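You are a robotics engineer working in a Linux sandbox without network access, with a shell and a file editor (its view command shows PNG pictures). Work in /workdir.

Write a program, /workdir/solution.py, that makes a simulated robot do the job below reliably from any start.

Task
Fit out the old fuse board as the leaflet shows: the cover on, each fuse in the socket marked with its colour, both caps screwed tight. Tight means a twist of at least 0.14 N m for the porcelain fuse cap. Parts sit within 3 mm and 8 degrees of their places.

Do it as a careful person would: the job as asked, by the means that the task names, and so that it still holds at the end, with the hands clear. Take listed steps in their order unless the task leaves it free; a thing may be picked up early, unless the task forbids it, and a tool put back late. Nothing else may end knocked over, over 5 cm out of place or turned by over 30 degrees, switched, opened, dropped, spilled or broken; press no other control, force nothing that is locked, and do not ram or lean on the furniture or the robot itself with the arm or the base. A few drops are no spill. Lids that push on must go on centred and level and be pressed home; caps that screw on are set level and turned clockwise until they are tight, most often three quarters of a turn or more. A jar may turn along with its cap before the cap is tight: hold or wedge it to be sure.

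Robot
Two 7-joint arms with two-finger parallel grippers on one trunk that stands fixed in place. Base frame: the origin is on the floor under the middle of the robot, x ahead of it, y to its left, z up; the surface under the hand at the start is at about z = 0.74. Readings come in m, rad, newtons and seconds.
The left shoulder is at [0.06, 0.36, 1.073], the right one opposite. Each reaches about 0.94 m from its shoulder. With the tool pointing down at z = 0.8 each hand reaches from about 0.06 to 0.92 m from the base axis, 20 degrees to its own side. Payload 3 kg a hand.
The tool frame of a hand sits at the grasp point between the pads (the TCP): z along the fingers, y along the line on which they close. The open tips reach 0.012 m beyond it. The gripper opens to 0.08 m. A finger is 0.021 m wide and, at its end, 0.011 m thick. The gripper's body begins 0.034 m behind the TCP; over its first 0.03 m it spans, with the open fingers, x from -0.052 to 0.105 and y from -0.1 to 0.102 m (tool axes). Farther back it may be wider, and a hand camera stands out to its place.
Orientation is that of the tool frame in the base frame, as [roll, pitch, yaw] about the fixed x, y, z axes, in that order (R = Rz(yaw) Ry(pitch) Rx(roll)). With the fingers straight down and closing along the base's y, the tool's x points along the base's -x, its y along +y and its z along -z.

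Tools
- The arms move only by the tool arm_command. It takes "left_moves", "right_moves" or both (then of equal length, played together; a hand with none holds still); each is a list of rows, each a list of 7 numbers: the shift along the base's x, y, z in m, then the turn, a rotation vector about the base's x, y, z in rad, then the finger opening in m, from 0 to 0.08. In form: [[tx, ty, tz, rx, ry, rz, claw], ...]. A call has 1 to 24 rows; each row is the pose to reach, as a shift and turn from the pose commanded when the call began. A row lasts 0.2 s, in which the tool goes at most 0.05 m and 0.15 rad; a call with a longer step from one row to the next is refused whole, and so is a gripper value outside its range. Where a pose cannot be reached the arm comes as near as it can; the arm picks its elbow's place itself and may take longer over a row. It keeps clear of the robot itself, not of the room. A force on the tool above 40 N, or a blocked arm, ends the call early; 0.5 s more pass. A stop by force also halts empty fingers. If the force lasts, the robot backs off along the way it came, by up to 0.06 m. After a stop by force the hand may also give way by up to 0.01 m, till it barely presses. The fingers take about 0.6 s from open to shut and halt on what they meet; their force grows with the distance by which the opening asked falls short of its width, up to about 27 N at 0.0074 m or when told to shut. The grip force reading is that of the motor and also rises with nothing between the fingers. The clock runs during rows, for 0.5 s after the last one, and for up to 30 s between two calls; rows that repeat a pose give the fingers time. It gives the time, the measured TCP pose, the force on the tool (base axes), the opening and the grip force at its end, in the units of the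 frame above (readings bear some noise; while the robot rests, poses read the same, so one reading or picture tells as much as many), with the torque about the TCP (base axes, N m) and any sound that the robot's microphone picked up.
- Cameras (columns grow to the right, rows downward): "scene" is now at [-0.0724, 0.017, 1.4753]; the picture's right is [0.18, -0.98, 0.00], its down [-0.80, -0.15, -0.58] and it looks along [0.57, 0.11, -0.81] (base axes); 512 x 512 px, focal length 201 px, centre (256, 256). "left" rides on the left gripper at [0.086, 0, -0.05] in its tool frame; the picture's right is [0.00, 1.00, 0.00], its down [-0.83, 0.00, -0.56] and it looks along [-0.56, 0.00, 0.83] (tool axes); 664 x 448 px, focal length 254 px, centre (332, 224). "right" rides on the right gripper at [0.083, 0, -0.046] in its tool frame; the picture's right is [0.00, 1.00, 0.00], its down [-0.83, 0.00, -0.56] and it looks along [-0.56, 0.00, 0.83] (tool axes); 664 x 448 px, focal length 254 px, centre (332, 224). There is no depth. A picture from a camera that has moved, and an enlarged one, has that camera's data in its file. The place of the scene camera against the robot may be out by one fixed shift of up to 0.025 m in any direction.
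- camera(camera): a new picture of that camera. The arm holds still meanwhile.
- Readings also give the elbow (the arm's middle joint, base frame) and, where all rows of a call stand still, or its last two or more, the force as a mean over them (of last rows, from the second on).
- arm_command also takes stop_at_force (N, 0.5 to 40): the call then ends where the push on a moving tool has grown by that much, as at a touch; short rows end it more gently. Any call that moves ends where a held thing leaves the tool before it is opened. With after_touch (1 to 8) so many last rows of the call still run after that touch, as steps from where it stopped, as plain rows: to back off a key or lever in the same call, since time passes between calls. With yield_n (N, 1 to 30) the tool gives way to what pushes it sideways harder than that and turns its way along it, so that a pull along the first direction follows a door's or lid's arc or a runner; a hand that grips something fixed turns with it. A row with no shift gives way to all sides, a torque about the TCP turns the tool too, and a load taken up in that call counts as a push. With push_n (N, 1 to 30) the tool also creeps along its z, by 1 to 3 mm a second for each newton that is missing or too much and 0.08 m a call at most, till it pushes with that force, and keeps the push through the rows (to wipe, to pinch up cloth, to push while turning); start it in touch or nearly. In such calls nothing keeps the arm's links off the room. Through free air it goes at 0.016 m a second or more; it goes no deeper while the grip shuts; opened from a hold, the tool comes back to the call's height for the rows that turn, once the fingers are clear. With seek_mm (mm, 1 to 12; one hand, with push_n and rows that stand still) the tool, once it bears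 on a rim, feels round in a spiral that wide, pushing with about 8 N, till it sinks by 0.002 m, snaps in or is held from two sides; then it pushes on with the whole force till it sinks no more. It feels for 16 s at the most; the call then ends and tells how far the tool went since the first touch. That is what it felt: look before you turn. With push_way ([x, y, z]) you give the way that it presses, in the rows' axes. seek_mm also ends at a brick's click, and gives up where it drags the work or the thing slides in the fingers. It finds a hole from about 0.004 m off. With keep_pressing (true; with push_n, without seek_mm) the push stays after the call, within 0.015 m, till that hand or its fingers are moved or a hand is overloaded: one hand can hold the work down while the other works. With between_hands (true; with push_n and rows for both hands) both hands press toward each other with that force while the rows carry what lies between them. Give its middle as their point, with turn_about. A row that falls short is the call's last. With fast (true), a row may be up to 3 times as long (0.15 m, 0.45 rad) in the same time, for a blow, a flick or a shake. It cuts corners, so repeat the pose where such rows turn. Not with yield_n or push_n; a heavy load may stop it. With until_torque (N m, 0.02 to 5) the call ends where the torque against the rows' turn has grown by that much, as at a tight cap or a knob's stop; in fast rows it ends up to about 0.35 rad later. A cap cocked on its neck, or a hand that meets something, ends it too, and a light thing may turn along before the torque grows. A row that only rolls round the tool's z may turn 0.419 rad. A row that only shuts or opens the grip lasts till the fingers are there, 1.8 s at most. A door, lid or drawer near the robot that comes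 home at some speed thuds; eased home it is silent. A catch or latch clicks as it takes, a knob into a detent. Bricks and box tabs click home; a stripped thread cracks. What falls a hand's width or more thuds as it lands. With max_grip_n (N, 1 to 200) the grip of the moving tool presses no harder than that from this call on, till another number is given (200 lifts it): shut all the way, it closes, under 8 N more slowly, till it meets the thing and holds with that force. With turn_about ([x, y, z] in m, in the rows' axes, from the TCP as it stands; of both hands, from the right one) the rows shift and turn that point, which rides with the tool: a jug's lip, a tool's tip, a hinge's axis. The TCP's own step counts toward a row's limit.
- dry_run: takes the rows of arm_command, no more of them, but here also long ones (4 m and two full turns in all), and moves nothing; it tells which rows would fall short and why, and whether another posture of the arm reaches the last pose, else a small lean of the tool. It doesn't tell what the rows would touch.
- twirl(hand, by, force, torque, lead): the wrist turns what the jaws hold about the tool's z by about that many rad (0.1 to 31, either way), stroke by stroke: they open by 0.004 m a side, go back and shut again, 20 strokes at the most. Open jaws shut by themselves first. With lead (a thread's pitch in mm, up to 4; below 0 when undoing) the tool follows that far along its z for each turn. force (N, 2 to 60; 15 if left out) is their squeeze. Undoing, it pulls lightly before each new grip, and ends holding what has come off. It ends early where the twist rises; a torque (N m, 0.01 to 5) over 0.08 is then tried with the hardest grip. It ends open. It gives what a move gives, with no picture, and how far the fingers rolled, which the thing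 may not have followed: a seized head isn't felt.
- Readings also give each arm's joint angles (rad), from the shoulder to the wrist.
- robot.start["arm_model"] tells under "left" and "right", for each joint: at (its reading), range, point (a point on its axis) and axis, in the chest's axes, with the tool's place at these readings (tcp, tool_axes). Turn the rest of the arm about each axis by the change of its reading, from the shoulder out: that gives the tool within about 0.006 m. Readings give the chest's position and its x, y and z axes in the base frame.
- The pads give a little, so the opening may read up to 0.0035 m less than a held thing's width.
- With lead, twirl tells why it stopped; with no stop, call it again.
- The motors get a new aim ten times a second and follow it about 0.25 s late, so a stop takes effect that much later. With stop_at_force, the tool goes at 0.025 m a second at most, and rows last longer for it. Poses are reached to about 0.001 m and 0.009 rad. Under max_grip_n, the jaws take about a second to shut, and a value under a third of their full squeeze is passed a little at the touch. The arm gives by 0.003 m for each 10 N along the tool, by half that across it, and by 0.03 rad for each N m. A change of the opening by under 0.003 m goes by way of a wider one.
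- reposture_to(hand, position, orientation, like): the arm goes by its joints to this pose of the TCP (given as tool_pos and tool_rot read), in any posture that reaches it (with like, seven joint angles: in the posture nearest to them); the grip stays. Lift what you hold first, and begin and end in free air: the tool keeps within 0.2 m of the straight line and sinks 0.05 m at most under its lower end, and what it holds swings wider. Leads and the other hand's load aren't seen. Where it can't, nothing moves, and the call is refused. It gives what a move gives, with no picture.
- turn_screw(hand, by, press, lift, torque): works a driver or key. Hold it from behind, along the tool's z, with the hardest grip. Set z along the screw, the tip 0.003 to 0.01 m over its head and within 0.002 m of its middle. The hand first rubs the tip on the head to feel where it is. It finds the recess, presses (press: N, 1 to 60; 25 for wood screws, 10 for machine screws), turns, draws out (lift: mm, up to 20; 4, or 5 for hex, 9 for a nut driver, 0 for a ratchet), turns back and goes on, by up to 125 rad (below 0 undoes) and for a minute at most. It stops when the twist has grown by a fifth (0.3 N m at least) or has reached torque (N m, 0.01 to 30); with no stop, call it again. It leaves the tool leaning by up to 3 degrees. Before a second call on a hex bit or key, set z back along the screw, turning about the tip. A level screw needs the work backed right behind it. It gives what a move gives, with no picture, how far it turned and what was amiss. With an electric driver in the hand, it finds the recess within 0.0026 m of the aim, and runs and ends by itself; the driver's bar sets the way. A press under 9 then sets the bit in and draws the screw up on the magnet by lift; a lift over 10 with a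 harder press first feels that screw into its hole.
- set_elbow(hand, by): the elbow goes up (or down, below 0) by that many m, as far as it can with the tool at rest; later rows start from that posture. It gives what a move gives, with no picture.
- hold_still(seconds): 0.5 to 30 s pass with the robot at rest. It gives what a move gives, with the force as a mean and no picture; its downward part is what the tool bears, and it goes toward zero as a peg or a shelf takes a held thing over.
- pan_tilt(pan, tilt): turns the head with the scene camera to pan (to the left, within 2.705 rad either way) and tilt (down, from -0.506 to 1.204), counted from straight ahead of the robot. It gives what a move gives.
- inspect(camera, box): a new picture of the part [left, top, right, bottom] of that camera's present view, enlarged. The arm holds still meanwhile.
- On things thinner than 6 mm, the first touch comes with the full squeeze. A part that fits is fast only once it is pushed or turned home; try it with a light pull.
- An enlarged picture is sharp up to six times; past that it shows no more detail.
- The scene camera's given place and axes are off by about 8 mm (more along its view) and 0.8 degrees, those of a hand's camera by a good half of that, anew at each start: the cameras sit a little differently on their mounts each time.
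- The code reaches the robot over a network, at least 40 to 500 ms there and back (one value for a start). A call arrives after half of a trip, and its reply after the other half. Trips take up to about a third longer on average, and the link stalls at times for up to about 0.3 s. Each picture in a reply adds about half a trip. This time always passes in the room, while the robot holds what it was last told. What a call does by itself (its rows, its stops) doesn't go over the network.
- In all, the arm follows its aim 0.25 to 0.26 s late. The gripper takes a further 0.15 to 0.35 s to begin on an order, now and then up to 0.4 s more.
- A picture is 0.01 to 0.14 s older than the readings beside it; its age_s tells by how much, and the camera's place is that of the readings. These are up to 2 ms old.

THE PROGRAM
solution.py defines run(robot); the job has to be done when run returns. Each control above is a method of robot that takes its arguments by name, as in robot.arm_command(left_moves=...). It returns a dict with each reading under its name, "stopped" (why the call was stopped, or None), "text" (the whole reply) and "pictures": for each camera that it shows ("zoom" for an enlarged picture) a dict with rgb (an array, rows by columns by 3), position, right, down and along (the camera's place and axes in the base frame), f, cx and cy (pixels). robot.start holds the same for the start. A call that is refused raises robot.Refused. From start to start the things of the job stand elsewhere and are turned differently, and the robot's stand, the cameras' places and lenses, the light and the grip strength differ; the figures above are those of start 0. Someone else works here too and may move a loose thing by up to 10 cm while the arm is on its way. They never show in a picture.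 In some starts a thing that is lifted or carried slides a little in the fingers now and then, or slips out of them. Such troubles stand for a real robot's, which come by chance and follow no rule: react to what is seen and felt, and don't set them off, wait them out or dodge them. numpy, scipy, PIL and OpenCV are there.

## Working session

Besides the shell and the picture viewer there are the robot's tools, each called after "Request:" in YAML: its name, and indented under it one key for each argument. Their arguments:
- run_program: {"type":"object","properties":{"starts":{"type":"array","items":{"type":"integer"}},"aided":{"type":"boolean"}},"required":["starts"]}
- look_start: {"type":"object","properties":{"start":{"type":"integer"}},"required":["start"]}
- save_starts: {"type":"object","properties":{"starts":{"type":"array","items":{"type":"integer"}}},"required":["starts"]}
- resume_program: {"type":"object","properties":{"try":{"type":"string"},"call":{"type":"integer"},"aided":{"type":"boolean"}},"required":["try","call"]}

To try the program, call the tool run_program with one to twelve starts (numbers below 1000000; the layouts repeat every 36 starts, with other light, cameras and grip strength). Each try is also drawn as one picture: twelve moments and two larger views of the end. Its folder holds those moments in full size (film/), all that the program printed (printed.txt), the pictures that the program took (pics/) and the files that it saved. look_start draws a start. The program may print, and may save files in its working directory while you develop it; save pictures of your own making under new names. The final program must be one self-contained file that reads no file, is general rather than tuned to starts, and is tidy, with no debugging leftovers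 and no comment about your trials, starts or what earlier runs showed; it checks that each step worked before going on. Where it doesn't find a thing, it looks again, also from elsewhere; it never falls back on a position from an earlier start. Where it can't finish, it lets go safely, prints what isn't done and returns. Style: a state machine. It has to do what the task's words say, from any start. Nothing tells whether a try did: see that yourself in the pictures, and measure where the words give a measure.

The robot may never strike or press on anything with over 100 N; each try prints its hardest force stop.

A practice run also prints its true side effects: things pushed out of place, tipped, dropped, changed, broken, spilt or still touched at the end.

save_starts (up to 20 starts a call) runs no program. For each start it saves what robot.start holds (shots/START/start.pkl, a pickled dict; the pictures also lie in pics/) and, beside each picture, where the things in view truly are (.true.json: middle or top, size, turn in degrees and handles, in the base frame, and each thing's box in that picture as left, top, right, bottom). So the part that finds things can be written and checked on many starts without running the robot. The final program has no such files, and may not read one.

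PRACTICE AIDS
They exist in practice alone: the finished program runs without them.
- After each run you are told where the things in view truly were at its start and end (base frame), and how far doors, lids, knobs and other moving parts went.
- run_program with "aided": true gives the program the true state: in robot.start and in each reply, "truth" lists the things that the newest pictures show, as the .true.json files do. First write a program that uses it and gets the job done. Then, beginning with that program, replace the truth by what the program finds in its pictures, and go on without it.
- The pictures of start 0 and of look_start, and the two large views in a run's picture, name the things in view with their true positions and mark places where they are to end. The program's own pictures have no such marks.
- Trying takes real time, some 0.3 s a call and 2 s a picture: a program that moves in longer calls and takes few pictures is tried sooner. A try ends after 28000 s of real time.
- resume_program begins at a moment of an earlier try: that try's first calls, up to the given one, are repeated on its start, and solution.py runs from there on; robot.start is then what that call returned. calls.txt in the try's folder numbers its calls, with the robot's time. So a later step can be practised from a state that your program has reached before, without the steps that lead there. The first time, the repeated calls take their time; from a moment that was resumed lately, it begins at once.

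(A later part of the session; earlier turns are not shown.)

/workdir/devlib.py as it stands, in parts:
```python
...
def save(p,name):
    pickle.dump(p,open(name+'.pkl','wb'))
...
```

Request:
run_program:
  starts: [300,301,302,303,304,305,306,307,308,309,310,311]
  aided: false

```text
start 300: the program ran to its end; ended at 682 s after 284 calls; force stops 0; side effects: none; picture: runs/057_start300/film.png
truly, at the start (base frame, m): slate fuse board middle [0.515, -0.079, 0.771], turned -176.0 degrees; two-hole fuse cover middle [0.504, -0.332, 0.758], turned 100.0 degrees; red bottle fuse middle [0.402, 0.195, 0.765], turned 9.0 degrees; green bottle fuse middle [0.456, 0.029, 0.765], turned -143.0 degrees; porcelain fuse cap middle [0.664, -0.153, 0.756], turned -111.0 degrees; porcelain fuse cap middle [0.49, -0.222, 0.756], turned -129.0 degrees; blue bottle fuse middle [0.48, 0.145, 0.771], turned 90.0 degrees; wooden fuse stand middle [0.48, 0.145, 0.753], turned -90.0 degrees; fuse board leaflet middle [0.826, -0.065, 0.873], turned -95.0 degrees
truly, at the end (base frame, m): slate fuse board middle [0.516, -0.079, 0.771], turned -176.0 degrees; two-hole fuse cover middle [0.518, -0.094, 0.779], turned -176.0 degrees; red bottle fuse middle [0.486, -0.097, 0.794], turned -141.0 degrees; green bottle fuse middle [0.548, -0.092, 0.794], turned -138.0 degrees; porcelain fuse cap middle [0.548, -0.092, 0.809], turned 142.0 degrees; porcelain fuse cap middle [0.486, -0.097, 0.809], turned 14.0 degrees; blue bottle fuse middle [0.48, 0.145, 0.771], turned 90.0 degrees; wooden fuse stand middle [0.48, 0.145, 0.753], turned -90.0 degrees; fuse board leaflet middle [0.826, -0.065, 0.873], turned -95.0 degrees
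Setback in approach: the cover is not where it was seen
The board is fitted out.

start 301: the program ran to its end; ended at 459 s after 245 calls; force stops 0; side effects: none; picture: runs/057_start301/film.png
truly, at the start (base frame, m): slate fuse board middle [0.728, -0.083, 0.771], turned -129.0 degrees; two-hole fuse cover middle [0.834, -0.3, 0.758], turned -38.0 degrees; red bottle fuse middle [0.451, 0.124, 0.765], turned 38.0 degrees; green bottle fuse middle [0.804, -0.179, 0.765], turned -15.0 degrees; porcelain fuse cap middle [0.646, 0.085, 0.756], turned 42.0 degrees; porcelain fuse cap middle [0.724, -0.26, 0.756], turned 79.0 degrees; blue bottle fuse middle [0.52, 0.018, 0.771], turned 135.0 degrees; wooden fuse stand middle [0.52, 0.018, 0.753], turned -45.0 degrees
truly, at the end (base frame, m): slate fuse board middle [0.728, -0.082, 0.771], turned -129.0 degrees; two-hole fuse cover middle [0.741, -0.092, 0.779], turned -130.0 degrees; red bottle fuse middle [0.721, -0.116, 0.794], turned 14.0 degrees; green bottle fuse middle [0.761, -0.068, 0.794], turned -85.0 degrees; porcelain fuse cap middle [0.721, -0.116, 0.809], turned -153.0 degrees; porcelain fuse cap middle [0.761, -0.068, 0.809], turned -93.0 degrees; blue bottle fuse middle [0.52, 0.018, 0.771], turned 135.0 degrees; wooden fuse stand middle [0.52, 0.018, 0.753], turned -45.0 degrees; fuse board leaflet middle [1.025, 0.036, 0.873], turned -36.0 degrees
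The board is fitted out.

start 302: the program ran to its end; ended at 453 s after 243 calls; force stops 0; side effects: none; picture: runs/057_start302/film.png
truly, at the start (base frame, m): slate fuse board middle [0.366, -0.109, 0.771], turned -82.0 degrees; two-hole fuse cover middle [0.374, -0.42, 0.758], turned -162.0 degrees; red bottle fuse middle [0.473, 0.128, 0.765], turned 111.0 degrees; green bottle fuse middle [0.449, 0.23, 0.765], turned 81.0 degrees; porcelain fuse cap middle [0.517, -0.006, 0.756], turned 94.0 degrees; porcelain fuse cap middle [0.591, -0.077, 0.756], turned -136.0 degrees; blue bottle fuse middle [0.38, 0.145, 0.771], turned 90.0 degrees; wooden fuse stand middle [0.38, 0.145, 0.753], turned -90.0 degrees; fuse board leaflet middle [0.747, -0.165, 0.873], turned -89.0 degrees
truly, at the end (base frame, m): slate fuse board middle [0.365, -0.109, 0.771], turned -83.0 degrees; two-hole fuse cover middle [0.381, -0.107, 0.779], turned -83.0 degrees; red bottle fuse middle [0.384, -0.137, 0.794], turned 46.0 degrees; green bottle fuse middle [0.377, -0.076, 0.794], turned -46.0 degrees; porcelain fuse cap middle [0.385, -0.137, 0.809], turned -72.0 degrees; porcelain fuse cap middle [0.377, -0.076, 0.809], turned 132.0 degrees; blue bottle fuse middle [0.38, 0.145, 0.771], turned 90.0 degrees; wooden fuse stand middle [0.38, 0.145, 0.753], turned -90.0 degrees; fuse board leaflet middle [0.747, -0.165, 0.873], turned -89.0 degrees
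The board is fitted out.

start 303: the program ran to its end; ended at 577 s after 276 calls; force stops 0; side effects: none; picture: runs/057_start303/film.png
truly, at the start (base frame, m): slate fuse board middle [0.662, -0.05, 0.771], turned 75.0 degrees; two-hole fuse cover middle [0.91, -0.115, 0.758], turned -131.0 degrees; red bottle fuse middle [0.253, 0.107, 0.765], turned 72.0 degrees; green bottle fuse middle [0.488, 0.13, 0.765], turned 94.0 degrees; porcelain fuse cap middle [0.533, 0.161, 0.756], turned -122.0 degrees; porcelain fuse cap middle [0.681, -0.268, 0.756], turned 161.0 degrees; fuse board leaflet middle [0.769, 0.22, 0.873], turned -55.0 degrees; blue bottle fuse middle [0.414, 0.053, 0.771], turned 135.0 degrees; wooden fuse stand middle [0.414, 0.053, 0.753], turned -45.0 degrees
truly, at the end (base frame, m): slate fuse board middle [0.658, -0.052, 0.771], turned 73.0 degrees; two-hole fuse cover middle [0.642, -0.048, 0.779], turned -107.0 degrees; red bottle fuse middle [0.652, -0.018, 0.794], turned 26.0 degrees; green bottle fuse middle [0.634, -0.077, 0.794], turned 83.0 degrees; porcelain fuse cap middle [0.651, -0.018, 0.809], turned 91.0 degrees; porcelain fuse cap middle [0.634, -0.077, 0.809], turned 1.0 degrees; fuse board leaflet middle [0.769, 0.22, 0.873], turned -55.0 degrees; blue bottle fuse middle [0.414, 0.053, 0.771], turned 135.0 degrees; wooden fuse stand middle [0.414, 0.053, 0.753], turned -45.0 degrees
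The board is fitted out.

start 304: the program ran to its end; ended at 627 s after 291 calls; force stops 0; side effects: none; picture: runs/057_start304/film.png
truly, at the start (base frame, m): slate fuse board middle [0.435, -0.483, 0.771], turned -81.0 degrees; two-hole fuse cover middle [0.293, -0.613, 0.758], turned -102.0 degrees; red bottle fuse middle [0.349, -0.054, 0.765], turned -116.0 degrees; green bottle fuse middle [0.427, -0.333, 0.765], turned -117.0 degrees; porcelain fuse cap middle [0.408, -0.279, 0.756], turned -178.0 degrees; porcelain fuse cap middle [0.446, -0.659, 0.756], turned 121.0 degrees; fuse board leaflet middle [0.679, -0.527, 0.873], turned -93.0 degrees; blue bottle fuse middle [0.33, -0.205, 0.771], turned 90.0 degrees
truly, at the end (base frame, m): slate fuse board middle [0.436, -0.482, 0.771], turned -82.0 degrees; two-hole fuse cover middle [0.452, -0.48, 0.779], turned -82.0 degrees; red bottle fuse middle [0.456, -0.51, 0.794], turned -168.0 degrees; green bottle fuse middle [0.447, -0.449, 0.794], turned -33.0 degrees; porcelain fuse cap middle [0.456, -0.51, 0.809], turned -49.0 degrees; porcelain fuse cap middle [0.447, -0.449, 0.809], turned -60.0 degrees; fuse board leaflet middle [0.679, -0.527, 0.873], turned -93.0 degrees; blue bottle fuse middle [0.33, -0.205, 0.771], turned 90.0 degrees; wooden fuse stand middle [0.33, -0.205, 0.753], turned -90.0 degrees
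The board is fitted out.

start 305: the program ran to its end; ended at 602 s after 257 calls; force stops 0; side effects: none; picture: runs/057_start305/film.png
truly, at the start (base frame, m): slate fuse board middle [0.541, -0.178, 0.771], turned 36.0 degrees; two-hole fuse cover middle [0.579, 0.035, 0.758], turned 85.0 degrees; red bottle fuse middle [0.535, 0.178, 0.765], turned 46.0 degrees; green bottle fuse middle [0.466, 0.102, 0.765], turned -76.0 degrees; porcelain fuse cap middle [0.439, 0.049, 0.756], turned 120.0 degrees; porcelain fuse cap middle [0.363, -0.117, 0.756], turned 146.0 degrees; blue bottle fuse middle [0.43, 0.295, 0.771], turned 90.0 degrees; porcelain switch insert middle [0.44, -0.48, 0.764], turned -65.0 degrees; wooden fuse stand middle [0.43, 0.295, 0.753], turned -90.0 degrees; fuse board leaflet middle [0.788, -0.014, 0.873], turned -93.0 degrees; knurled brass ring middle [0.57, -0.53, 0.744], turned 90.0 degrees
truly, at the end (base frame, m): slate fuse board middle [0.541, -0.176, 0.771], turned 36.0 degrees; two-hole fuse cover middle [0.531, -0.164, 0.779], turned 36.0 degrees; red bottle fuse middle [0.557, -0.145, 0.794], turned 57.0 degrees; green bottle fuse middle [0.507, -0.182, 0.794], turned -98.0 degrees; porcelain fuse cap middle [0.507, -0.181, 0.809], turned -83.0 degrees; porcelain fuse cap middle [0.557, -0.145, 0.809], turned -59.0 degrees; fuse board leaflet middle [0.788, -0.014, 0.873], turned -93.0 degrees
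The board is fitted out.

start 306: the program ran to its end; ended at 625 s after 288 calls; force stops 0; side effects: none; picture: runs/057_start306/film.png
truly, at the start (base frame, m): slate fuse board middle [0.689, -0.07, 0.771], turned -44.0 degrees; two-hole fuse cover middle [0.929, -0.18, 0.758], turned 100.0 degrees; red bottle fuse middle [0.518, -0.06, 0.765], turned -13.0 degrees; green bottle fuse middle [0.823, -0.016, 0.765], turned 178.0 degrees; porcelain fuse cap middle [0.55, 0.113, 0.756], turned 174.0 degrees; porcelain fuse cap middle [0.591, 0.056, 0.756], turned -47.0 degrees; fuse board leaflet middle [0.818, 0.239, 0.873], turned -40.0 degrees; blue bottle fuse middle [0.484, 0.053, 0.771], turned 135.0 degrees; wooden fuse stand middle [0.484, 0.053, 0.753], turned -45.0 degrees
truly, at the end (base frame, m): slate fuse board middle [0.689, -0.07, 0.771], turned -44.0 degrees; two-hole fuse cover middle [0.7, -0.058, 0.779], turned -44.0 degrees; red bottle fuse middle [0.723, -0.08, 0.794], turned 20.0 degrees; green bottle fuse middle [0.678, -0.036, 0.794], turned 44.0 degrees; porcelain fuse cap middle [0.723, -0.079, 0.809], turned -96.0 degrees; porcelain fuse cap middle [0.678, -0.036, 0.809], turned 34.0 degrees; blue bottle fuse middle [0.484, 0.053, 0.771], turned 135.0 degrees; fuse board leaflet middle [0.818, 0.239, 0.873], turned -40.0 degrees; wooden fuse stand middle [0.484, 0.053, 0.753], turned -45.0 degrees
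The board is fitted out.

start 307: the program ran to its end; ended at 554 s after 266 calls; force stops 0; side effects: none; picture: runs/057_start307/film.png
truly, at the start (base frame, m): slate fuse board middle [0.732, -0.153, 0.771], turned -165.0 degrees; two-hole fuse cover middle [0.891, -0.26, 0.758], turned 71.0 degrees; red bottle fuse middle [0.595, -0.088, 0.765], turned 102.0 degrees; green bottle fuse middle [0.648, -0.025, 0.765], turned -42.0 degrees; porcelain fuse cap middle [0.631, 0.034, 0.756], turned 35.0 degrees; porcelain fuse cap middle [0.808, -0.35, 0.756], turned -49.0 degrees; blue bottle fuse middle [0.484, -0.018, 0.771], turned 135.0 degrees; wooden fuse stand middle [0.484, -0.018, 0.753], turned -45.0 degrees; fuse board leaflet middle [0.919, 0.079, 0.873], turned -60.0 degrees
truly, at the end (base frame, m): slate fuse board middle [0.732, -0.153, 0.771], turned -166.0 degrees; two-hole fuse cover middle [0.736, -0.168, 0.779], turned 14.0 degrees; red bottle fuse middle [0.706, -0.176, 0.794], turned 38.0 degrees; green bottle fuse middle [0.766, -0.161, 0.794], turned -76.0 degrees; porcelain fuse cap middle [0.706, -0.176, 0.809], turned 160.0 degrees; porcelain fuse cap middle [0.766, -0.16, 0.809], turned 153.0 degrees; blue bottle fuse middle [0.484, -0.018, 0.771], turned 135.0 degrees; fuse board leaflet middle [0.919, 0.079, 0.873], turned -60.0 degrees; wooden fuse stand middle [0.484, -0.018, 0.753], turned -45.0 degrees
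The board is fitted out.

start 308: the program ran to its end; ended at 576 s after 294 calls; force stops 0; side effects: none; picture: runs/057_start308/film.png
truly, at the start (base frame, m): slate fuse board middle [0.652, -0.024, 0.771], turned 161.0 degrees; two-hole fuse cover middle [0.9, -0.115, 0.758], turned 134.0 degrees; red bottle fuse middle [0.404, 0.038, 0.765], turned 153.0 degrees; green bottle fuse middle [0.519, 0.319, 0.765], turned -67.0 degrees; porcelain fuse cap middle [0.509, 0.07, 0.756], turned -131.0 degrees; porcelain fuse cap middle [0.726, 0.115, 0.756], turned -95.0 degrees; blue bottle fuse middle [0.414, 0.124, 0.771], turned 135.0 degrees; wooden fuse stand middle [0.414, 0.124, 0.753], turned -45.0 degrees; fuse board leaflet middle [0.774, 0.284, 0.873], turned -49.0 degrees
truly, at the end (base frame, m): slate fuse board middle [0.649, -0.024, 0.771], turned 161.0 degrees; two-hole fuse cover middle [0.644, -0.039, 0.779], turned 160.0 degrees; red bottle fuse middle [0.615, -0.029, 0.794], turned 104.0 degrees; green bottle fuse middle [0.673, -0.05, 0.794], turned -65.0 degrees; porcelain fuse cap middle [0.673, -0.05, 0.809], turned -36.0 degrees; porcelain fuse cap middle [0.615, -0.029, 0.809], turned 11.0 degrees; blue bottle fuse middle [0.414, 0.124, 0.771], turned 135.0 degrees; wooden fuse stand middle [0.414, 0.124, 0.753], turned -45.0 degrees; fuse board leaflet middle [0.774, 0.284, 0.873], turned -49.0 degrees
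The board is fitted out.

start 309: the program ran to its end; ended at 449 s after 228 calls; force stops 0; side effects: none; picture: runs/057_start309/film.png
truly, at the start (base frame, m): slate fuse board middle [0.665, -0.045, 0.771], turned 44.0 degrees; two-hole fuse cover middle [0.819, -0.183, 0.758], turned 148.0 degrees; red bottle fuse middle [0.423, 0.024, 0.765], turned -147.0 degrees; green bottle fuse middle [0.614, 0.148, 0.765], turned 88.0 degrees; porcelain fuse cap middle [0.519, 0.182, 0.756], turned 120.0 degrees; porcelain fuse cap middle [0.819, 0.02, 0.756], turned -110.0 degrees; blue bottle fuse middle [0.449, 0.088, 0.771], turned 135.0 degrees; wooden fuse stand middle [0.449, 0.088, 0.753], turned -45.0 degrees
truly, at the end (base frame, m): slate fuse board middle [0.665, -0.044, 0.771], turned 44.0 degrees; two-hole fuse cover middle [0.654, -0.033, 0.779], turned -136.0 degrees; red bottle fuse middle [0.676, -0.011, 0.794], turned -116.0 degrees; green bottle fuse middle [0.632, -0.054, 0.794], turned 72.0 degrees; porcelain fuse cap middle [0.676, -0.011, 0.809], turned -86.0 degrees; porcelain fuse cap middle [0.632, -0.054, 0.809], turned 4.0 degrees; fuse board leaflet middle [0.912, 0.168, 0.873], turned -47.0 degrees; blue bottle fuse middle [0.449, 0.088, 0.771], turned 135.0 degrees; wooden fuse stand middle [0.449, 0.088, 0.753], turned -45.0 degrees
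The board is fitted out.

start 310: the program ran to its end; ended at 482 s after 243 calls; force stops 0; side effects: none; picture: runs/057_start310/film.png
truly, at the start (base frame, m): slate fuse board middle [0.639, -0.053, 0.771], turned 130.0 degrees; two-hole fuse cover middle [0.794, -0.231, 0.758], turned -13.0 degrees; red bottle fuse middle [0.528, 0.08, 0.765], turned 174.0 degrees; green bottle fuse middle [0.439, -0.062, 0.765], turned 58.0 degrees; porcelain fuse cap middle [0.577, 0.112, 0.756], turned 103.0 degrees; porcelain fuse cap middle [0.809, -0.062, 0.756], turned -48.0 degrees; blue bottle fuse middle [0.414, 0.053, 0.771], turned 135.0 degrees; wooden fuse stand middle [0.414, 0.053, 0.753], turned -45.0 degrees; fuse board leaflet middle [0.884, 0.131, 0.873], turned -43.0 degrees
truly, at the end (base frame, m): slate fuse board middle [0.639, -0.053, 0.771], turned 130.0 degrees; two-hole fuse cover middle [0.627, -0.063, 0.779], turned 130.0 degrees; red bottle fuse middle [0.607, -0.039, 0.794], turned 73.0 degrees; green bottle fuse middle [0.646, -0.087, 0.794], turned 42.0 degrees; porcelain fuse cap middle [0.606, -0.039, 0.808], turned -82.0 degrees; porcelain fuse cap middle [0.646, -0.087, 0.809], turned 147.0 degrees; blue bottle fuse middle [0.414, 0.053, 0.771], turned 135.0 degrees; wooden fuse stand middle [0.414, 0.053, 0.753], turned -45.0 degrees; fuse board leaflet middle [0.884, 0.131, 0.873], turned -43.0 degrees
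The board is fitted out.

start 311: the program ran to its end; ended at 511 s after 235 calls; force stops 0; side effects: none; picture: runs/057_start311/film.png
truly, at the start (base frame, m): slate fuse board middle [0.464, -0.021, 0.771], turned -177.0 degrees; two-hole fuse cover middle [0.551, -0.233, 0.758], turned 172.0 degrees; red bottle fuse middle [0.506, 0.18, 0.765], turned -145.0 degrees; green bottle fuse middle [0.567, 0.109, 0.765], turned 100.0 degrees; porcelain fuse cap middle [0.372, -0.133, 0.756], turned -163.0 degrees; porcelain fuse cap middle [0.453, -0.198, 0.756], turned 0.0 degrees; blue bottle fuse middle [0.38, 0.145, 0.771], turned 90.0 degrees; wooden fuse stand middle [0.38, 0.145, 0.753], turned -90.0 degrees; fuse board leaflet middle [0.735, 0.008, 0.873], turned -89.0 degrees
truly, at the end (base frame, m): slate fuse board middle [0.461, -0.024, 0.771], turned -176.0 degrees; two-hole fuse cover middle [0.462, -0.04, 0.779], turned -176.0 degrees; red bottle fuse middle [0.431, -0.042, 0.794], turned 145.0 degrees; green bottle fuse middle [0.493, -0.038, 0.794], turned -178.0 degrees; porcelain fuse cap middle [0.431, -0.042, 0.809], turned -36.0 degrees; porcelain fuse cap middle [0.493, -0.038, 0.809], turned 177.0 degrees; blue bottle fuse middle [0.38, 0.145, 0.771], turned 90.0 degrees; wooden fuse stand middle [0.38, 0.145, 0.753], turned -90.0 degrees; fuse board leaflet middle [0.735, 0.008, 0.873], turned -89.0 degrees
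The board is fitted out.
```

```bash
cd /workdir && cat > endcheck2.py <<'EOF'
import numpy as np
D={288:((.603,-.035,58),(.589,-.027,58),(.606,0),(.573,-.053)),
289:((.633,-.02,-83),(.649,-.017,-83),(.653,-.049),(.645,.013)),
290:((.344,-.446,-64),(.359,-.438,-64),(.372,-.466),(.345,-.411)),
291:((.567,-.161,143),(.558,-.173,-37),(.533,-.155),(.582,-.193)),
292:((.682,-.05,16),(.677,-.035,16),(.708,-.026),(.648,-.043)),
293:((.653,-.141,-22),(.658,-.127,-22),(.687,-.138),(.63,-.115)),
294:((.709,-.112,-66),(.724,-.106,114),(.737,-.134),(.711,-.077)),
295:((.723,-.123,-103),(.739,-.126,-102),(.731,-.156),(.745,-.096)),
296:((.447,-.174,86),(.43,-.173,-94),(.432,-.142),(.429,-.204)),
297:((.724,-.116,-40),(.735,-.103,-39),(.759,-.123),(.711,-.084)),
298:((.444,-.633,-94),(.459,-.635,-94),(.458,-.665),(.462,-.603)),
299:((.449,-.161,-96),(.465,-.164,-97),(.461,-.194),(.469,-.132)),
300:((.516,-.079,-176),(.518,-.094,-176),(.486,-.097),(.548,-.092)),
301:((.728,-.082,-129),(.741,-.092,-130),(.721,-.116),(.761,-.068)),
302:((.365,-.109,-83),(.381,-.107,-83),(.384,-.137),(.377,-.076)),
303:((.658,-.052,73),(.642,-.048,-107),(.652,-.018),(.634,-.077)),
304:((.436,-.482,-82),(.452,-.48,-82),(.456,-.51),(.447,-.449)),
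305:((.541,-.176,36),(.531,-.164,36),(.557,-.145),(.507,-.182)),
306:((.689,-.07,-44),(.7,-.058,-44),(.723,-.08),(.678,-.036)),
307:((.732,-.153,-166),(.736,-.168,14),(.706,-.176),(.766,-.161)),
308:((.649,-.024,161),(.644,-.039,160),(.615,-.029),(.673,-.05)),
309:((.665,-.044,44),(.654,-.033,-136),(.676,-.011),(.632,-.054)),
310:((.639,-.053,130),(.627,-.063,130),(.607,-.039),(.646,-.087)),
311:((.461,-.024,-176),(.462,-.04,-176),(.431,-.042),(.493,-.038))}
w=0;wa=0
for s,(b,c,r,g) in D.items():
    a=np.radians(b[2]);R=np.array([[np.cos(a),np.sin(a)],[-np.sin(a),np.cos(a)]])
    f=lambda p,q:np.linalg.norm(1000*R@(np.array(p[:2])-b[:2])-q)
    w=max(w,f(c,(0,16)),f(r,(31,16)),f(g,(-31,16))); wa=max(wa,abs((c[2]-b[2]+90)%180-90))
print('worst mm',round(w,1),'worst deg',wa)
EOF
python3 endcheck2.py; cat sheet.py; grep -n -E "TIGHT|0\.19" solution.py; python3 sheet.py 056_start293 15 110 s293.png; python3 sheet.py 056_start297 15 125 s297.png; for s in 289 296; do ls runs/056_start$s/pics/*.png | sed 's/.*\///' | tr '\n' ' '; echo; done
```

```text
worst mm 1.3 worst deg 1
import sys,glob,os
from PIL import Image, ImageDraw
run,lo,hi=sys.argv[1],int(sys.argv[2]),int(sys.argv[3])
fs=sorted(f for f in glob.glob(f'runs/{run}/pics/*.png') if lo<=int(os.path.basename(f)[:3])<=hi)
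W,H,C=332,224,5
im=Image.new('RGB',(W*C,H*((len(fs)+C-1)//C)))
for i,f in enumerate(fs):
    t=Image.open(f).convert('RGB').resize((W,H)); ImageDraw.Draw(t).text((4,4),os.path.basename(f)[:-4],fill=(255,255,0)); im.paste(t,(i%C*W,i//C*H))
im.save(sys.argv[4])
708:        self.resting = pointing_down(self.shoulder + (0.17, 0.19 * np.sign(self.shoulder[1]), 0.03), 0.0)
932:THREAD_DEPTH, THREAD_PITCH, TIGHT_TWIST = 0.0085, 0.0036, 0.19
1634:            if np.mean(twists[-4:]) > TIGHT_TWIST and len(twists) >= 4:
000_left.png 000_right.png 000_scene.png 004_right.png 005_zoom.png 007_right.png 008_zoom.png 011_right.png 012_zoom.png 015_right.png 017_right.png 020_right.png 024_zoom.png 031_right.png 032_zoom.png 048_right.png 050_right.png 053_right.png 057_zoom.png 064_right.png 065_zoom.png 076_right.png 078_right.png 089_right.png 092_right.png 095_right.png 098_zoom.png 105_right.png 106_zoom.png 118_right.png 120_right.png 128_left.png 129_zoom.png 131_left.png 132_zoom.png 134_left.png 135_zoom.png 138_left.png 140_left.png 143_left.png 146_zoom.png 156_left.png 158_left.png 162_left.png 165_zoom.png 167_zoom.png 169_zoom.png 172_left.png 175_zoom.png 182_left.png 183_zoom.png 192_left.png 194_left.png 245_left.png 247_left.png 250_left.png 253_zoom.png 259_left.png 261_left.png 262_zoom.png 272_left.png 274_left.png 324_left.png 326_left.png 
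000_left.png 000_right.png 000_scene.png 005_right.png 006_zoom.png 011_right.png 012_zoom.png 014_right.png 015_zoom.png 018_right.png 020_right.png 026_right.png 030_zoom.png 037_right.png 038_zoom.png 053_right.png 056_right.png 059_right.png 063_zoom.png 070_right.png 071_zoom.png 081_right.png 084_right.png 087_right.png 090_zoom.png 097_right.png 098_zoom.png 110_right.png 112_right.png 123_right.png 125_right.png 128_right.png 131_zoom.png 138_right.png 139_zoom.png 148_right.png 150_right.png 202_right.png 204_right.png 207_right.png 210_zoom.png 216_right.png 217_zoom.png 226_right.png 228_right.png 279_right.png 281_right.png 
```

View /workdir/s293.png

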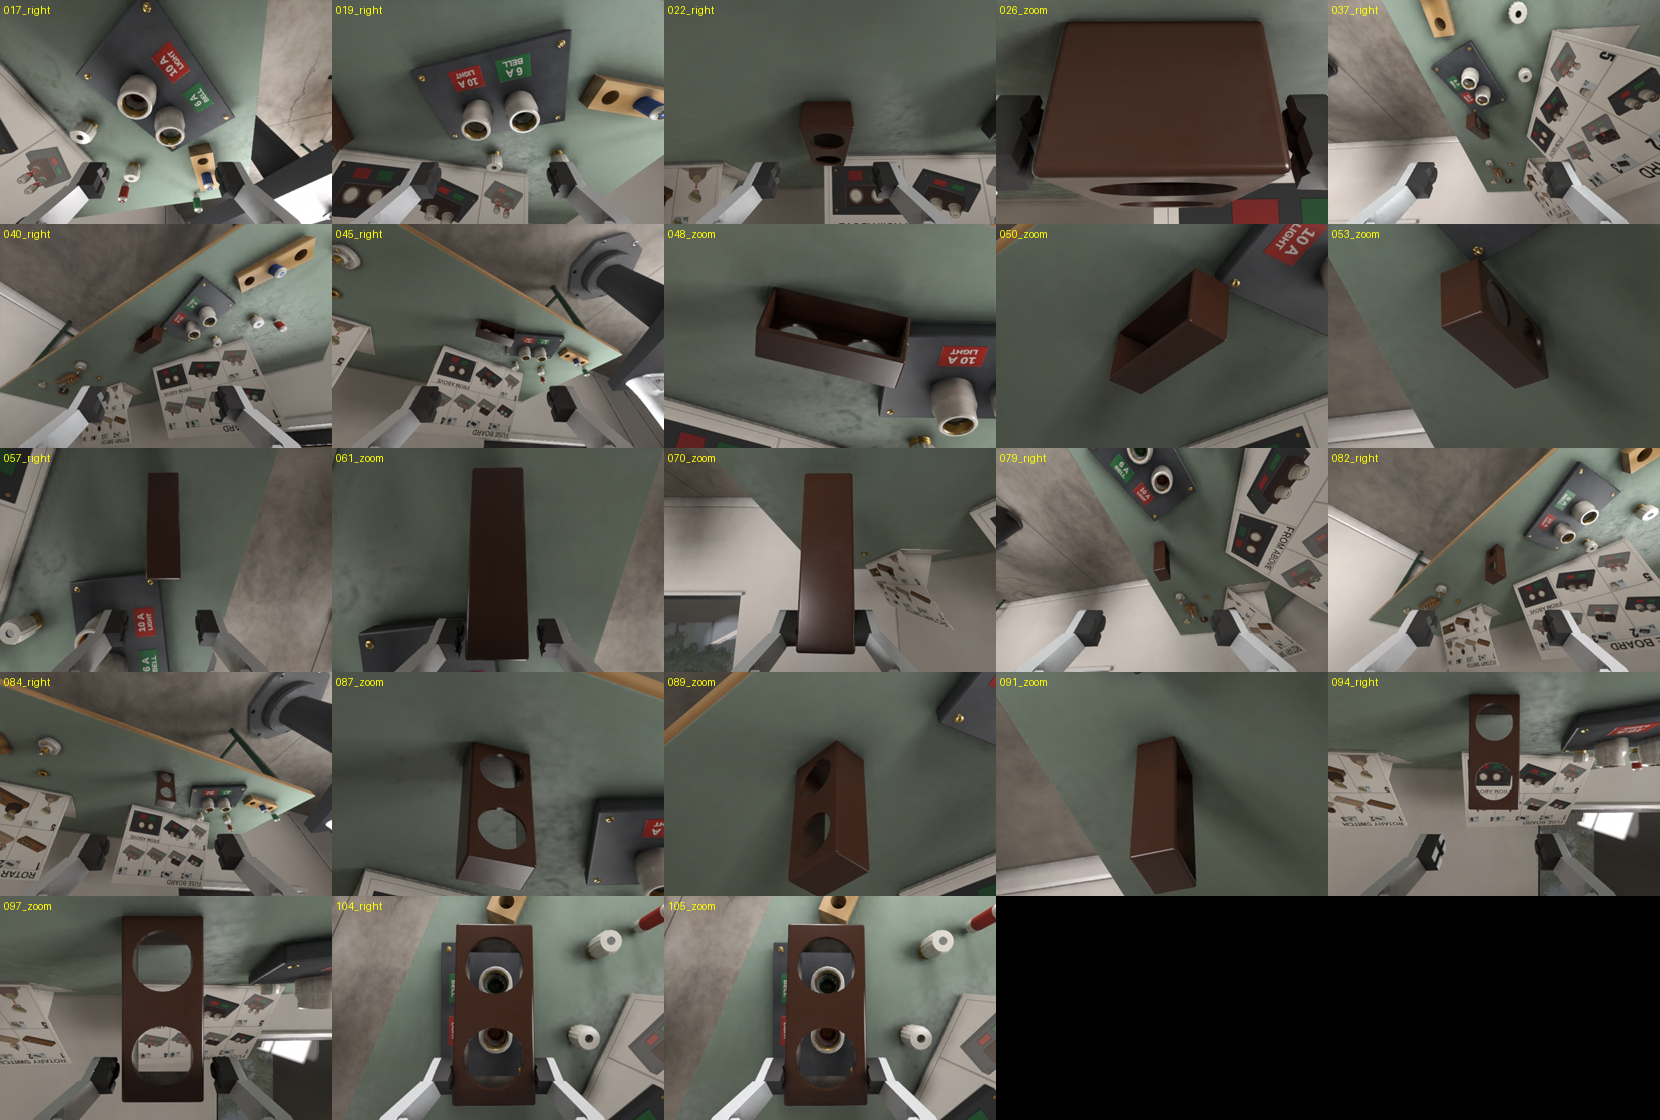

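View /workdir/s297.png

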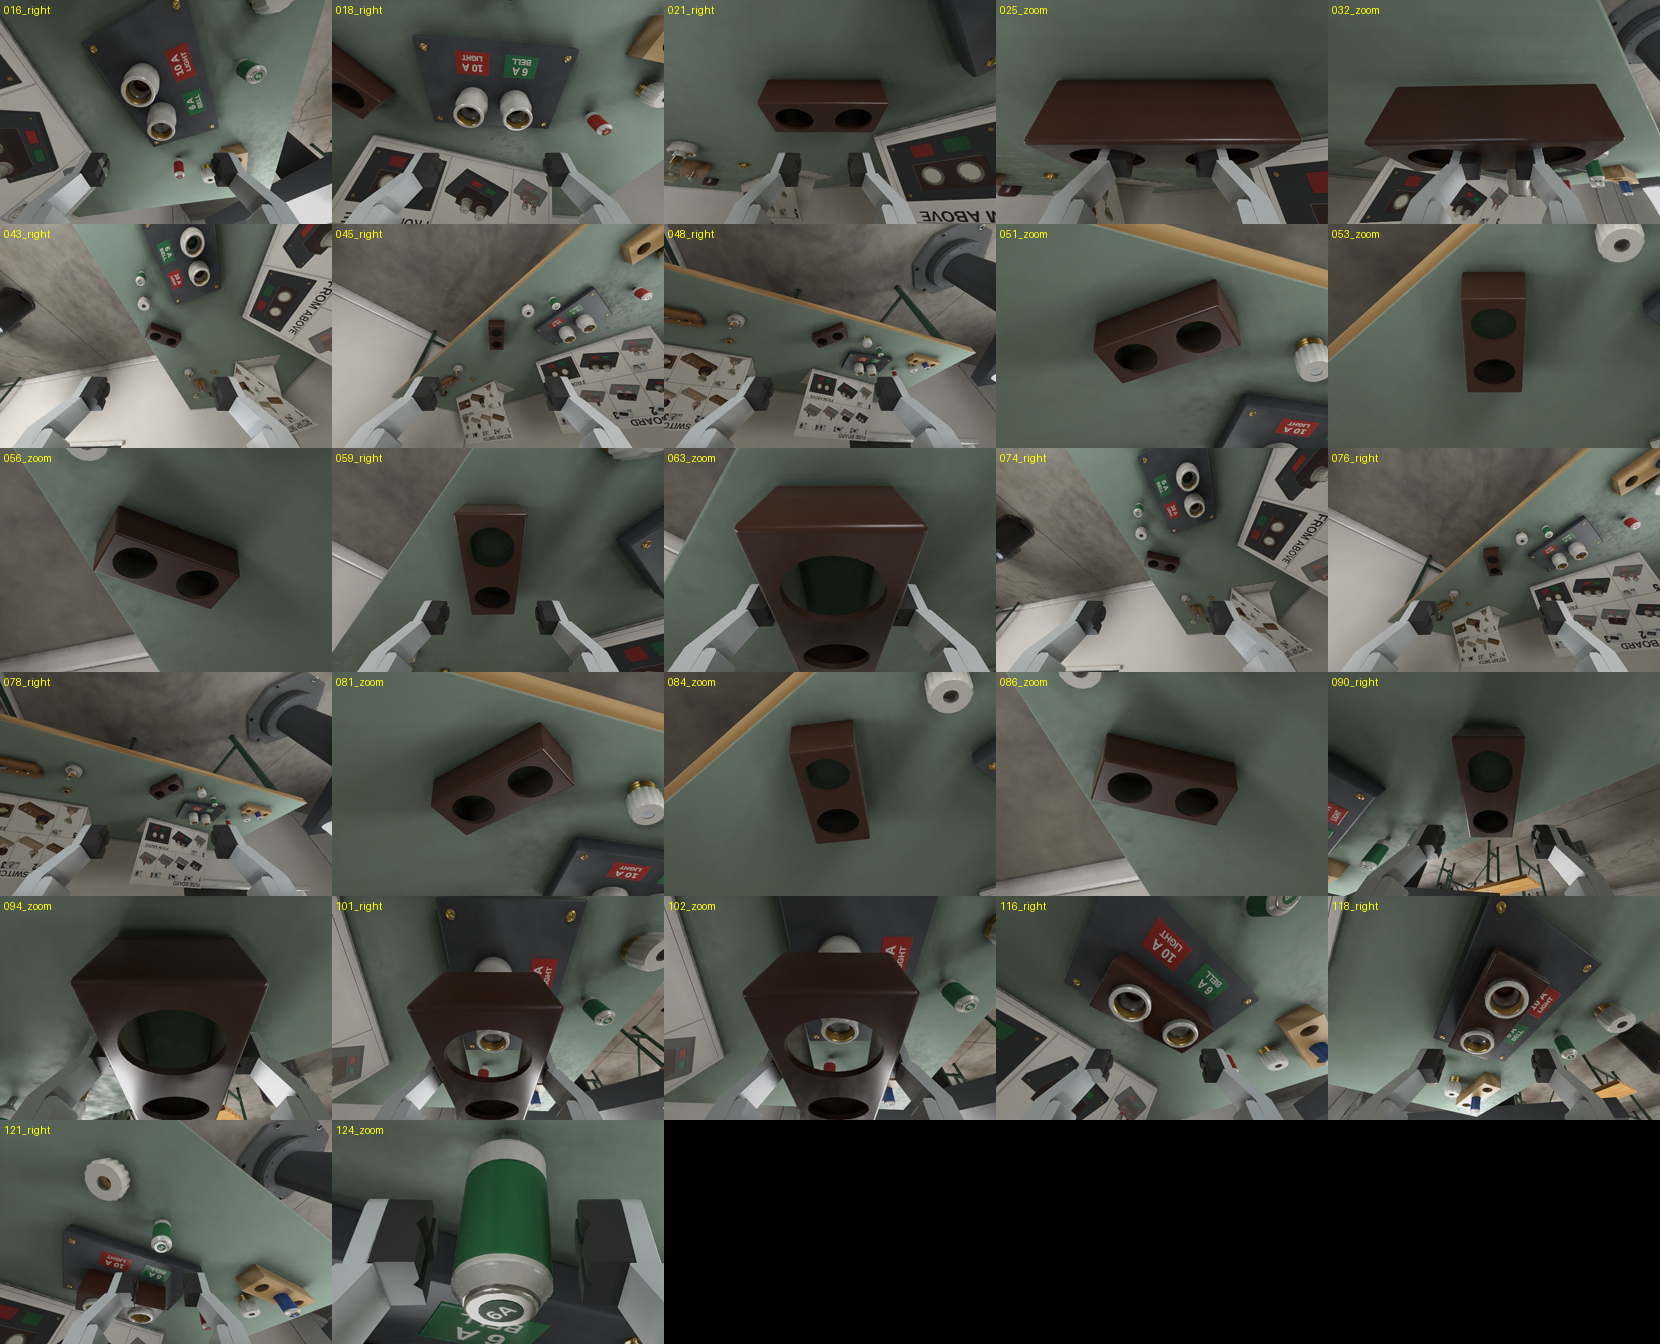

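```bash
cd /workdir && python3 sheet.py 056_start293 104 150 a.png; python3 sheet.py 056_start289 138 194 b.png; python3 sheet.py 056_start296 18 58 c.png; python3 - <<'EOF'
from PIL import Image
ims=[Image.open(f'/workdir/{n}.png') for n in 'abc']
o=Image.new('RGB',(1660,sum(i.height+14 for i in ims)),(255,255,255));y=0
for i in ims:o.paste(i,(0,y));y+=i.height+14
o.save('/workdir/abc.png');print(o.size)
EOF
sed -n 24,40p runs/056_start293/calls.txt; sed -n 1058,1100p solution.py; sed -n 1225,1385p solution.py
```

```text
(1660, 2058)
24 50.2 s arm_command
25 51.4 s arm_command
26 54.8 s arm_command
27 56.1 s arm_command
28 57.4 s arm_command
29 60.2 s arm_command
30 60.5 s camera
31 63.2 s arm_command
32 63.5 s camera
33 65.0 s arm_command
34 67.5 s reposture_to
35 70.0 s arm_command
36 70.3 s camera
37 77.7 s arm_command
38 77.9 s inspect
39 80.5 s arm_command
40 80.8 s inspect


class Job:
    """A state machine: each state is a method that returns the next. A Setback leads to recover."""

    def __init__(self, robot):
        self.robot = robot
        readings = dict(robot.start)
        self.arms = [Arm(robot, side, readings) for side in ("right", "left")]
        self.first_views = [arm.first_view for arm in self.arms]
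        self.scene = None
        self.steps = list(STEPS)
        self.grips = grips(self.kind)
        self.target = None  # the step's part as it was last seen at rest
        self.plan = None
        self.in_hand = None  # the pose of the held part in the tool's axes
        self.last_place = None  # where to begin a search
        self.proud = 0.0  # how far over its seat the part was last seen
        self.presses = 0  # how often it was worked home since it was put in
        self.tight = False
        self.setbacks = 0
        self.given_up = False

    def run(self):
        state = self.find_board
        while state:
            try:
                state = state()
            except (Setback, self.robot.Refused) as trouble:
                print(f"Setback in {state.__name__}: {trouble}")
                self.setbacks += 1
                state = None if state == self.finish else self.finish if self.given_up else self.recover
            if self.setbacks > PATIENCE and not self.given_up:
                state = self.give_up

    # -- states

    def find_board(self):
        self.rise(self.arms[0])
        self.rest(self.arms[1])
        for view in chain(self.first_views, map(self.look_at, LOOKOUTS)):
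            boards = detect(view, "board")
        self.presses = 0
        if arm.go(raised(arm.pose, 0.01), stop_at_force=2 * TOUCH):
            self.let_go(plan.grip.opening)
            raise Setback(f"the {self.kind} does not come free")
        arm.go(arm.within_reach(raised(arm.pose, HOVER - 0.01)))
        return self.carry

    def carry(self):
        """Bring the part over its place, and measure both it and the board there."""
        self.check_hold()
        above = LONGEST_SLIDE + STEP + (self.part.entry if self.plan.spot is None else 0)
        goal = self.goal
        self.travel(raised(self.tool_for(goal), above))
        if self.plan.spot is not None:
            return self.put_down
        if not self.scene.follow_board(self.look_past_part()) and not self.plan.setbacks:
            raise Setback("the board is not seen where it was")
        if distance(self.goal[:3, 3], goal[:3, 3]) > 0.01:
            return self.carry
        self.measure_hold()
        return self.insert

    def set_aside(self):
        """Find a free spot for the held part: in a good stance if the hold allows it, else as it hangs."""
        plan = replace(self.plan, grip=replace(self.plan.grip, hold=inverse(self.in_hand)))
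        height = max(0.02, Thing(self.kind, self.in_hand).points[:, 2].max())
        hanging = [(0, pointing_down(spot + height * UP, self.arm.bearing(spot)) @ self.in_hand)
                   for spot in self.scene.free_spots(self.held.radius)[:40]]
        self.plan = self.detour([plan]) or self.cheapest([plan], hanging) or self.plan
        if self.plan.spot is None:
            raise Setback(f"there is no room to put the {self.kind} down")
        return self.carry

    def put_down(self):
        """Set the part on the table, to take it anew from there."""
        down = self.tool_for(self.goal)
        self.measure_hold()
        with suppress(Setback):
            down = self.tool_for(self.goal)
        self.arm.sink(raised(down, -0.002), 3 * STEP)
        self.last_place = self.held.middle
        self.setbacks += 1
        self.let_go(self.plan.grip.opening)
        return self.finish if self.given_up else self.search

    def insert(self):
        """Lower the part into its place; where it catches, feel for the way in."""
        arm = self.arm
        home = self.tool_for(self.goal)
        deepest = home[2, 3] + (THREAD_DEPTH if self.kind == "cap" else 0)
        limit = deepest - 0.003
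        if self.kind != "cover":  # the fingers stop short of the socket's rim
            limit = max(limit, TABLE + RIM_TOP * MM - lowest(home, FINGER_BOXES) + 0.002)
            deepest = max(deepest, limit)
        arm.sink(raised(home, limit - home[2, 3]), home[2, 3] + self.part.entry + 2 * STEP - limit)
        self.check_hold()
        if arm.height > deepest + 0.0025:
            self.feel_in()
        if arm.height > deepest + 0.005:
            arm.go(raised(arm.pose, 0.03))
            raise Setback(f"the {self.kind} did not go in")
        self.let_go(self.plan.grip.opening)
        return self.check

    def check(self):
        """See from two sides how the part sits, and what it still needs."""
        if max(self.arm.overreach(self.over_seat(HOVER, 0.0))) > -0.005:
            self.change_to(self.board_arm)
        if not self.arm.calibrated:
            return self.survey
        views = []
        for roll in (0.4, 1.8):
            self.travel(self.arm.within_reach(self.over_seat(HOVER, self.arm.mirror * roll)))
            views.append(self.arm.look())
        if not self.scene.follow_board(*(view.without(self.seated) for view in views)):
            raise Setback("the board is not where it was")
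        self.target = part = self.seen_in_place(views)
        if part.score < self.part.likeness:
            raise Setback(f"the {self.kind} is not in its place")
        self.proud = part.at[2] - self.seat_pose[2, 3]
        if self.sits_level(part) and self.proud < 0.002 and (self.tight or self.kind != "cap"):
            return self.next_step
        self.setbacks += 1
        if self.kind == "cap" and self.proud < THREAD_DEPTH + 0.002 and self.sits_level(part):
            return self.tighten
        return self.seat if self.sits_level(part) and self.presses < 3 else self.prepare

    def seat(self):
        """Take hold again, higher up and so that the fingers right it if it leans, and work the part home."""
        self.arm.opening = opening = self.part.width + SPARE_OPENING + 0.01
        rolls = self.arm.mirror * MID_STROKE + STROKE * np.linspace(-0.5, 0.5, 9)
        pose = max((self.over_seat(self.proud, roll) for roll in rolls),
                   key=lambda pose: abs(pose[:2, 1] @ self.target.pose[:2, 2]))
        if self.kind == "cover":
            pose = raised(self.tool_for(self.seat_pose, holding_at(self.part.tips_home)), self.proud)
        self.reach_down(pose)
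        self.arm.creep(pose)
        self.arm.grip(0)
        self.feel_in()
        self.presses += 1
        self.let_go(opening)
        return self.check

    def tighten(self):
        """Screw the cap down stroke by stroke, slowly near its end, until its twist rises."""
        arm = self.arm
        arm.opening = opening = self.part.width + 0.01
        proud, first_roll = self.proud, arm.mirror * MID_STROKE + STROKE / 2
        self.reach_down(self.over_seat(proud, first_roll))
        while proud > -THREAD_PITCH:
            arm.creep(self.over_seat(max(proud, 0), first_roll))
            arm.grip(0)
            step = 0.3 if proud > THREAD_PITCH * STROKE / (2 * np.pi) + 0.001 else 0.125
            if arm.screw(STROKE, step, THREAD_PITCH * (proud > 0), until_torque=0.12) and self.twist_home():
                self.tight = True
                break
            turned = first_roll - arm.roll
            proud -= THREAD_PITCH * max(turned, 1) / (2 * np.pi)
            arm.grip(opening)
            arm.screw(-turned, 0.4)
        self.let_go(opening)
        return self.check

    def next_step(self):
        kind, label = self.steps.pop(0)
        self.scene.fitted[label] = kind
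        self.scene.reshape_board()
        self.plan, self.tight, self.setbacks = None, False, 0
        self.arm.spoilt.clear()
        if not self.steps:
            return self.finish
        self.grips = grips(self.kind)
        return self.choose

    def recover(self):
        """After a setback: get clear, and go on from what is seen of the place where it happened."""
        arm = self.arm
        self.last_place = arm.pose[:3, 3] * (1, 1, 0) + TABLE * UP
        if not self.holding:
            self.let_go(max(arm.opening, 0.04))
        if not self.scene:
            return self.find_board
        if self.holding:
            self.scene.follow_board(self.look_at(self.scene.board.at))
            self.plan.setbacks += 1
            return self.carry if self.plan.setbacks < 2 else self.set_aside
        if self.plan:
            arm.spoilt.append(self.plan.pick)
        if not arm.calibrated:
            self.scene.follow_board(self.look_at(self.scene.board.at))
        return self.search if arm.calibrated else self.survey

    def give_up(self):
        self.given_up = True
        return self.set_aside if self.holding else self.finish

    def finish(self):
        """Get the hand clear, and tell how the job stands."""
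        left = ", ".join(f"{kind} ({label} socket)" if label else kind for kind, label in self.steps)
        print(f"Not done: {left}" if left else "The board is fitted out.")
        if self.holding:
```

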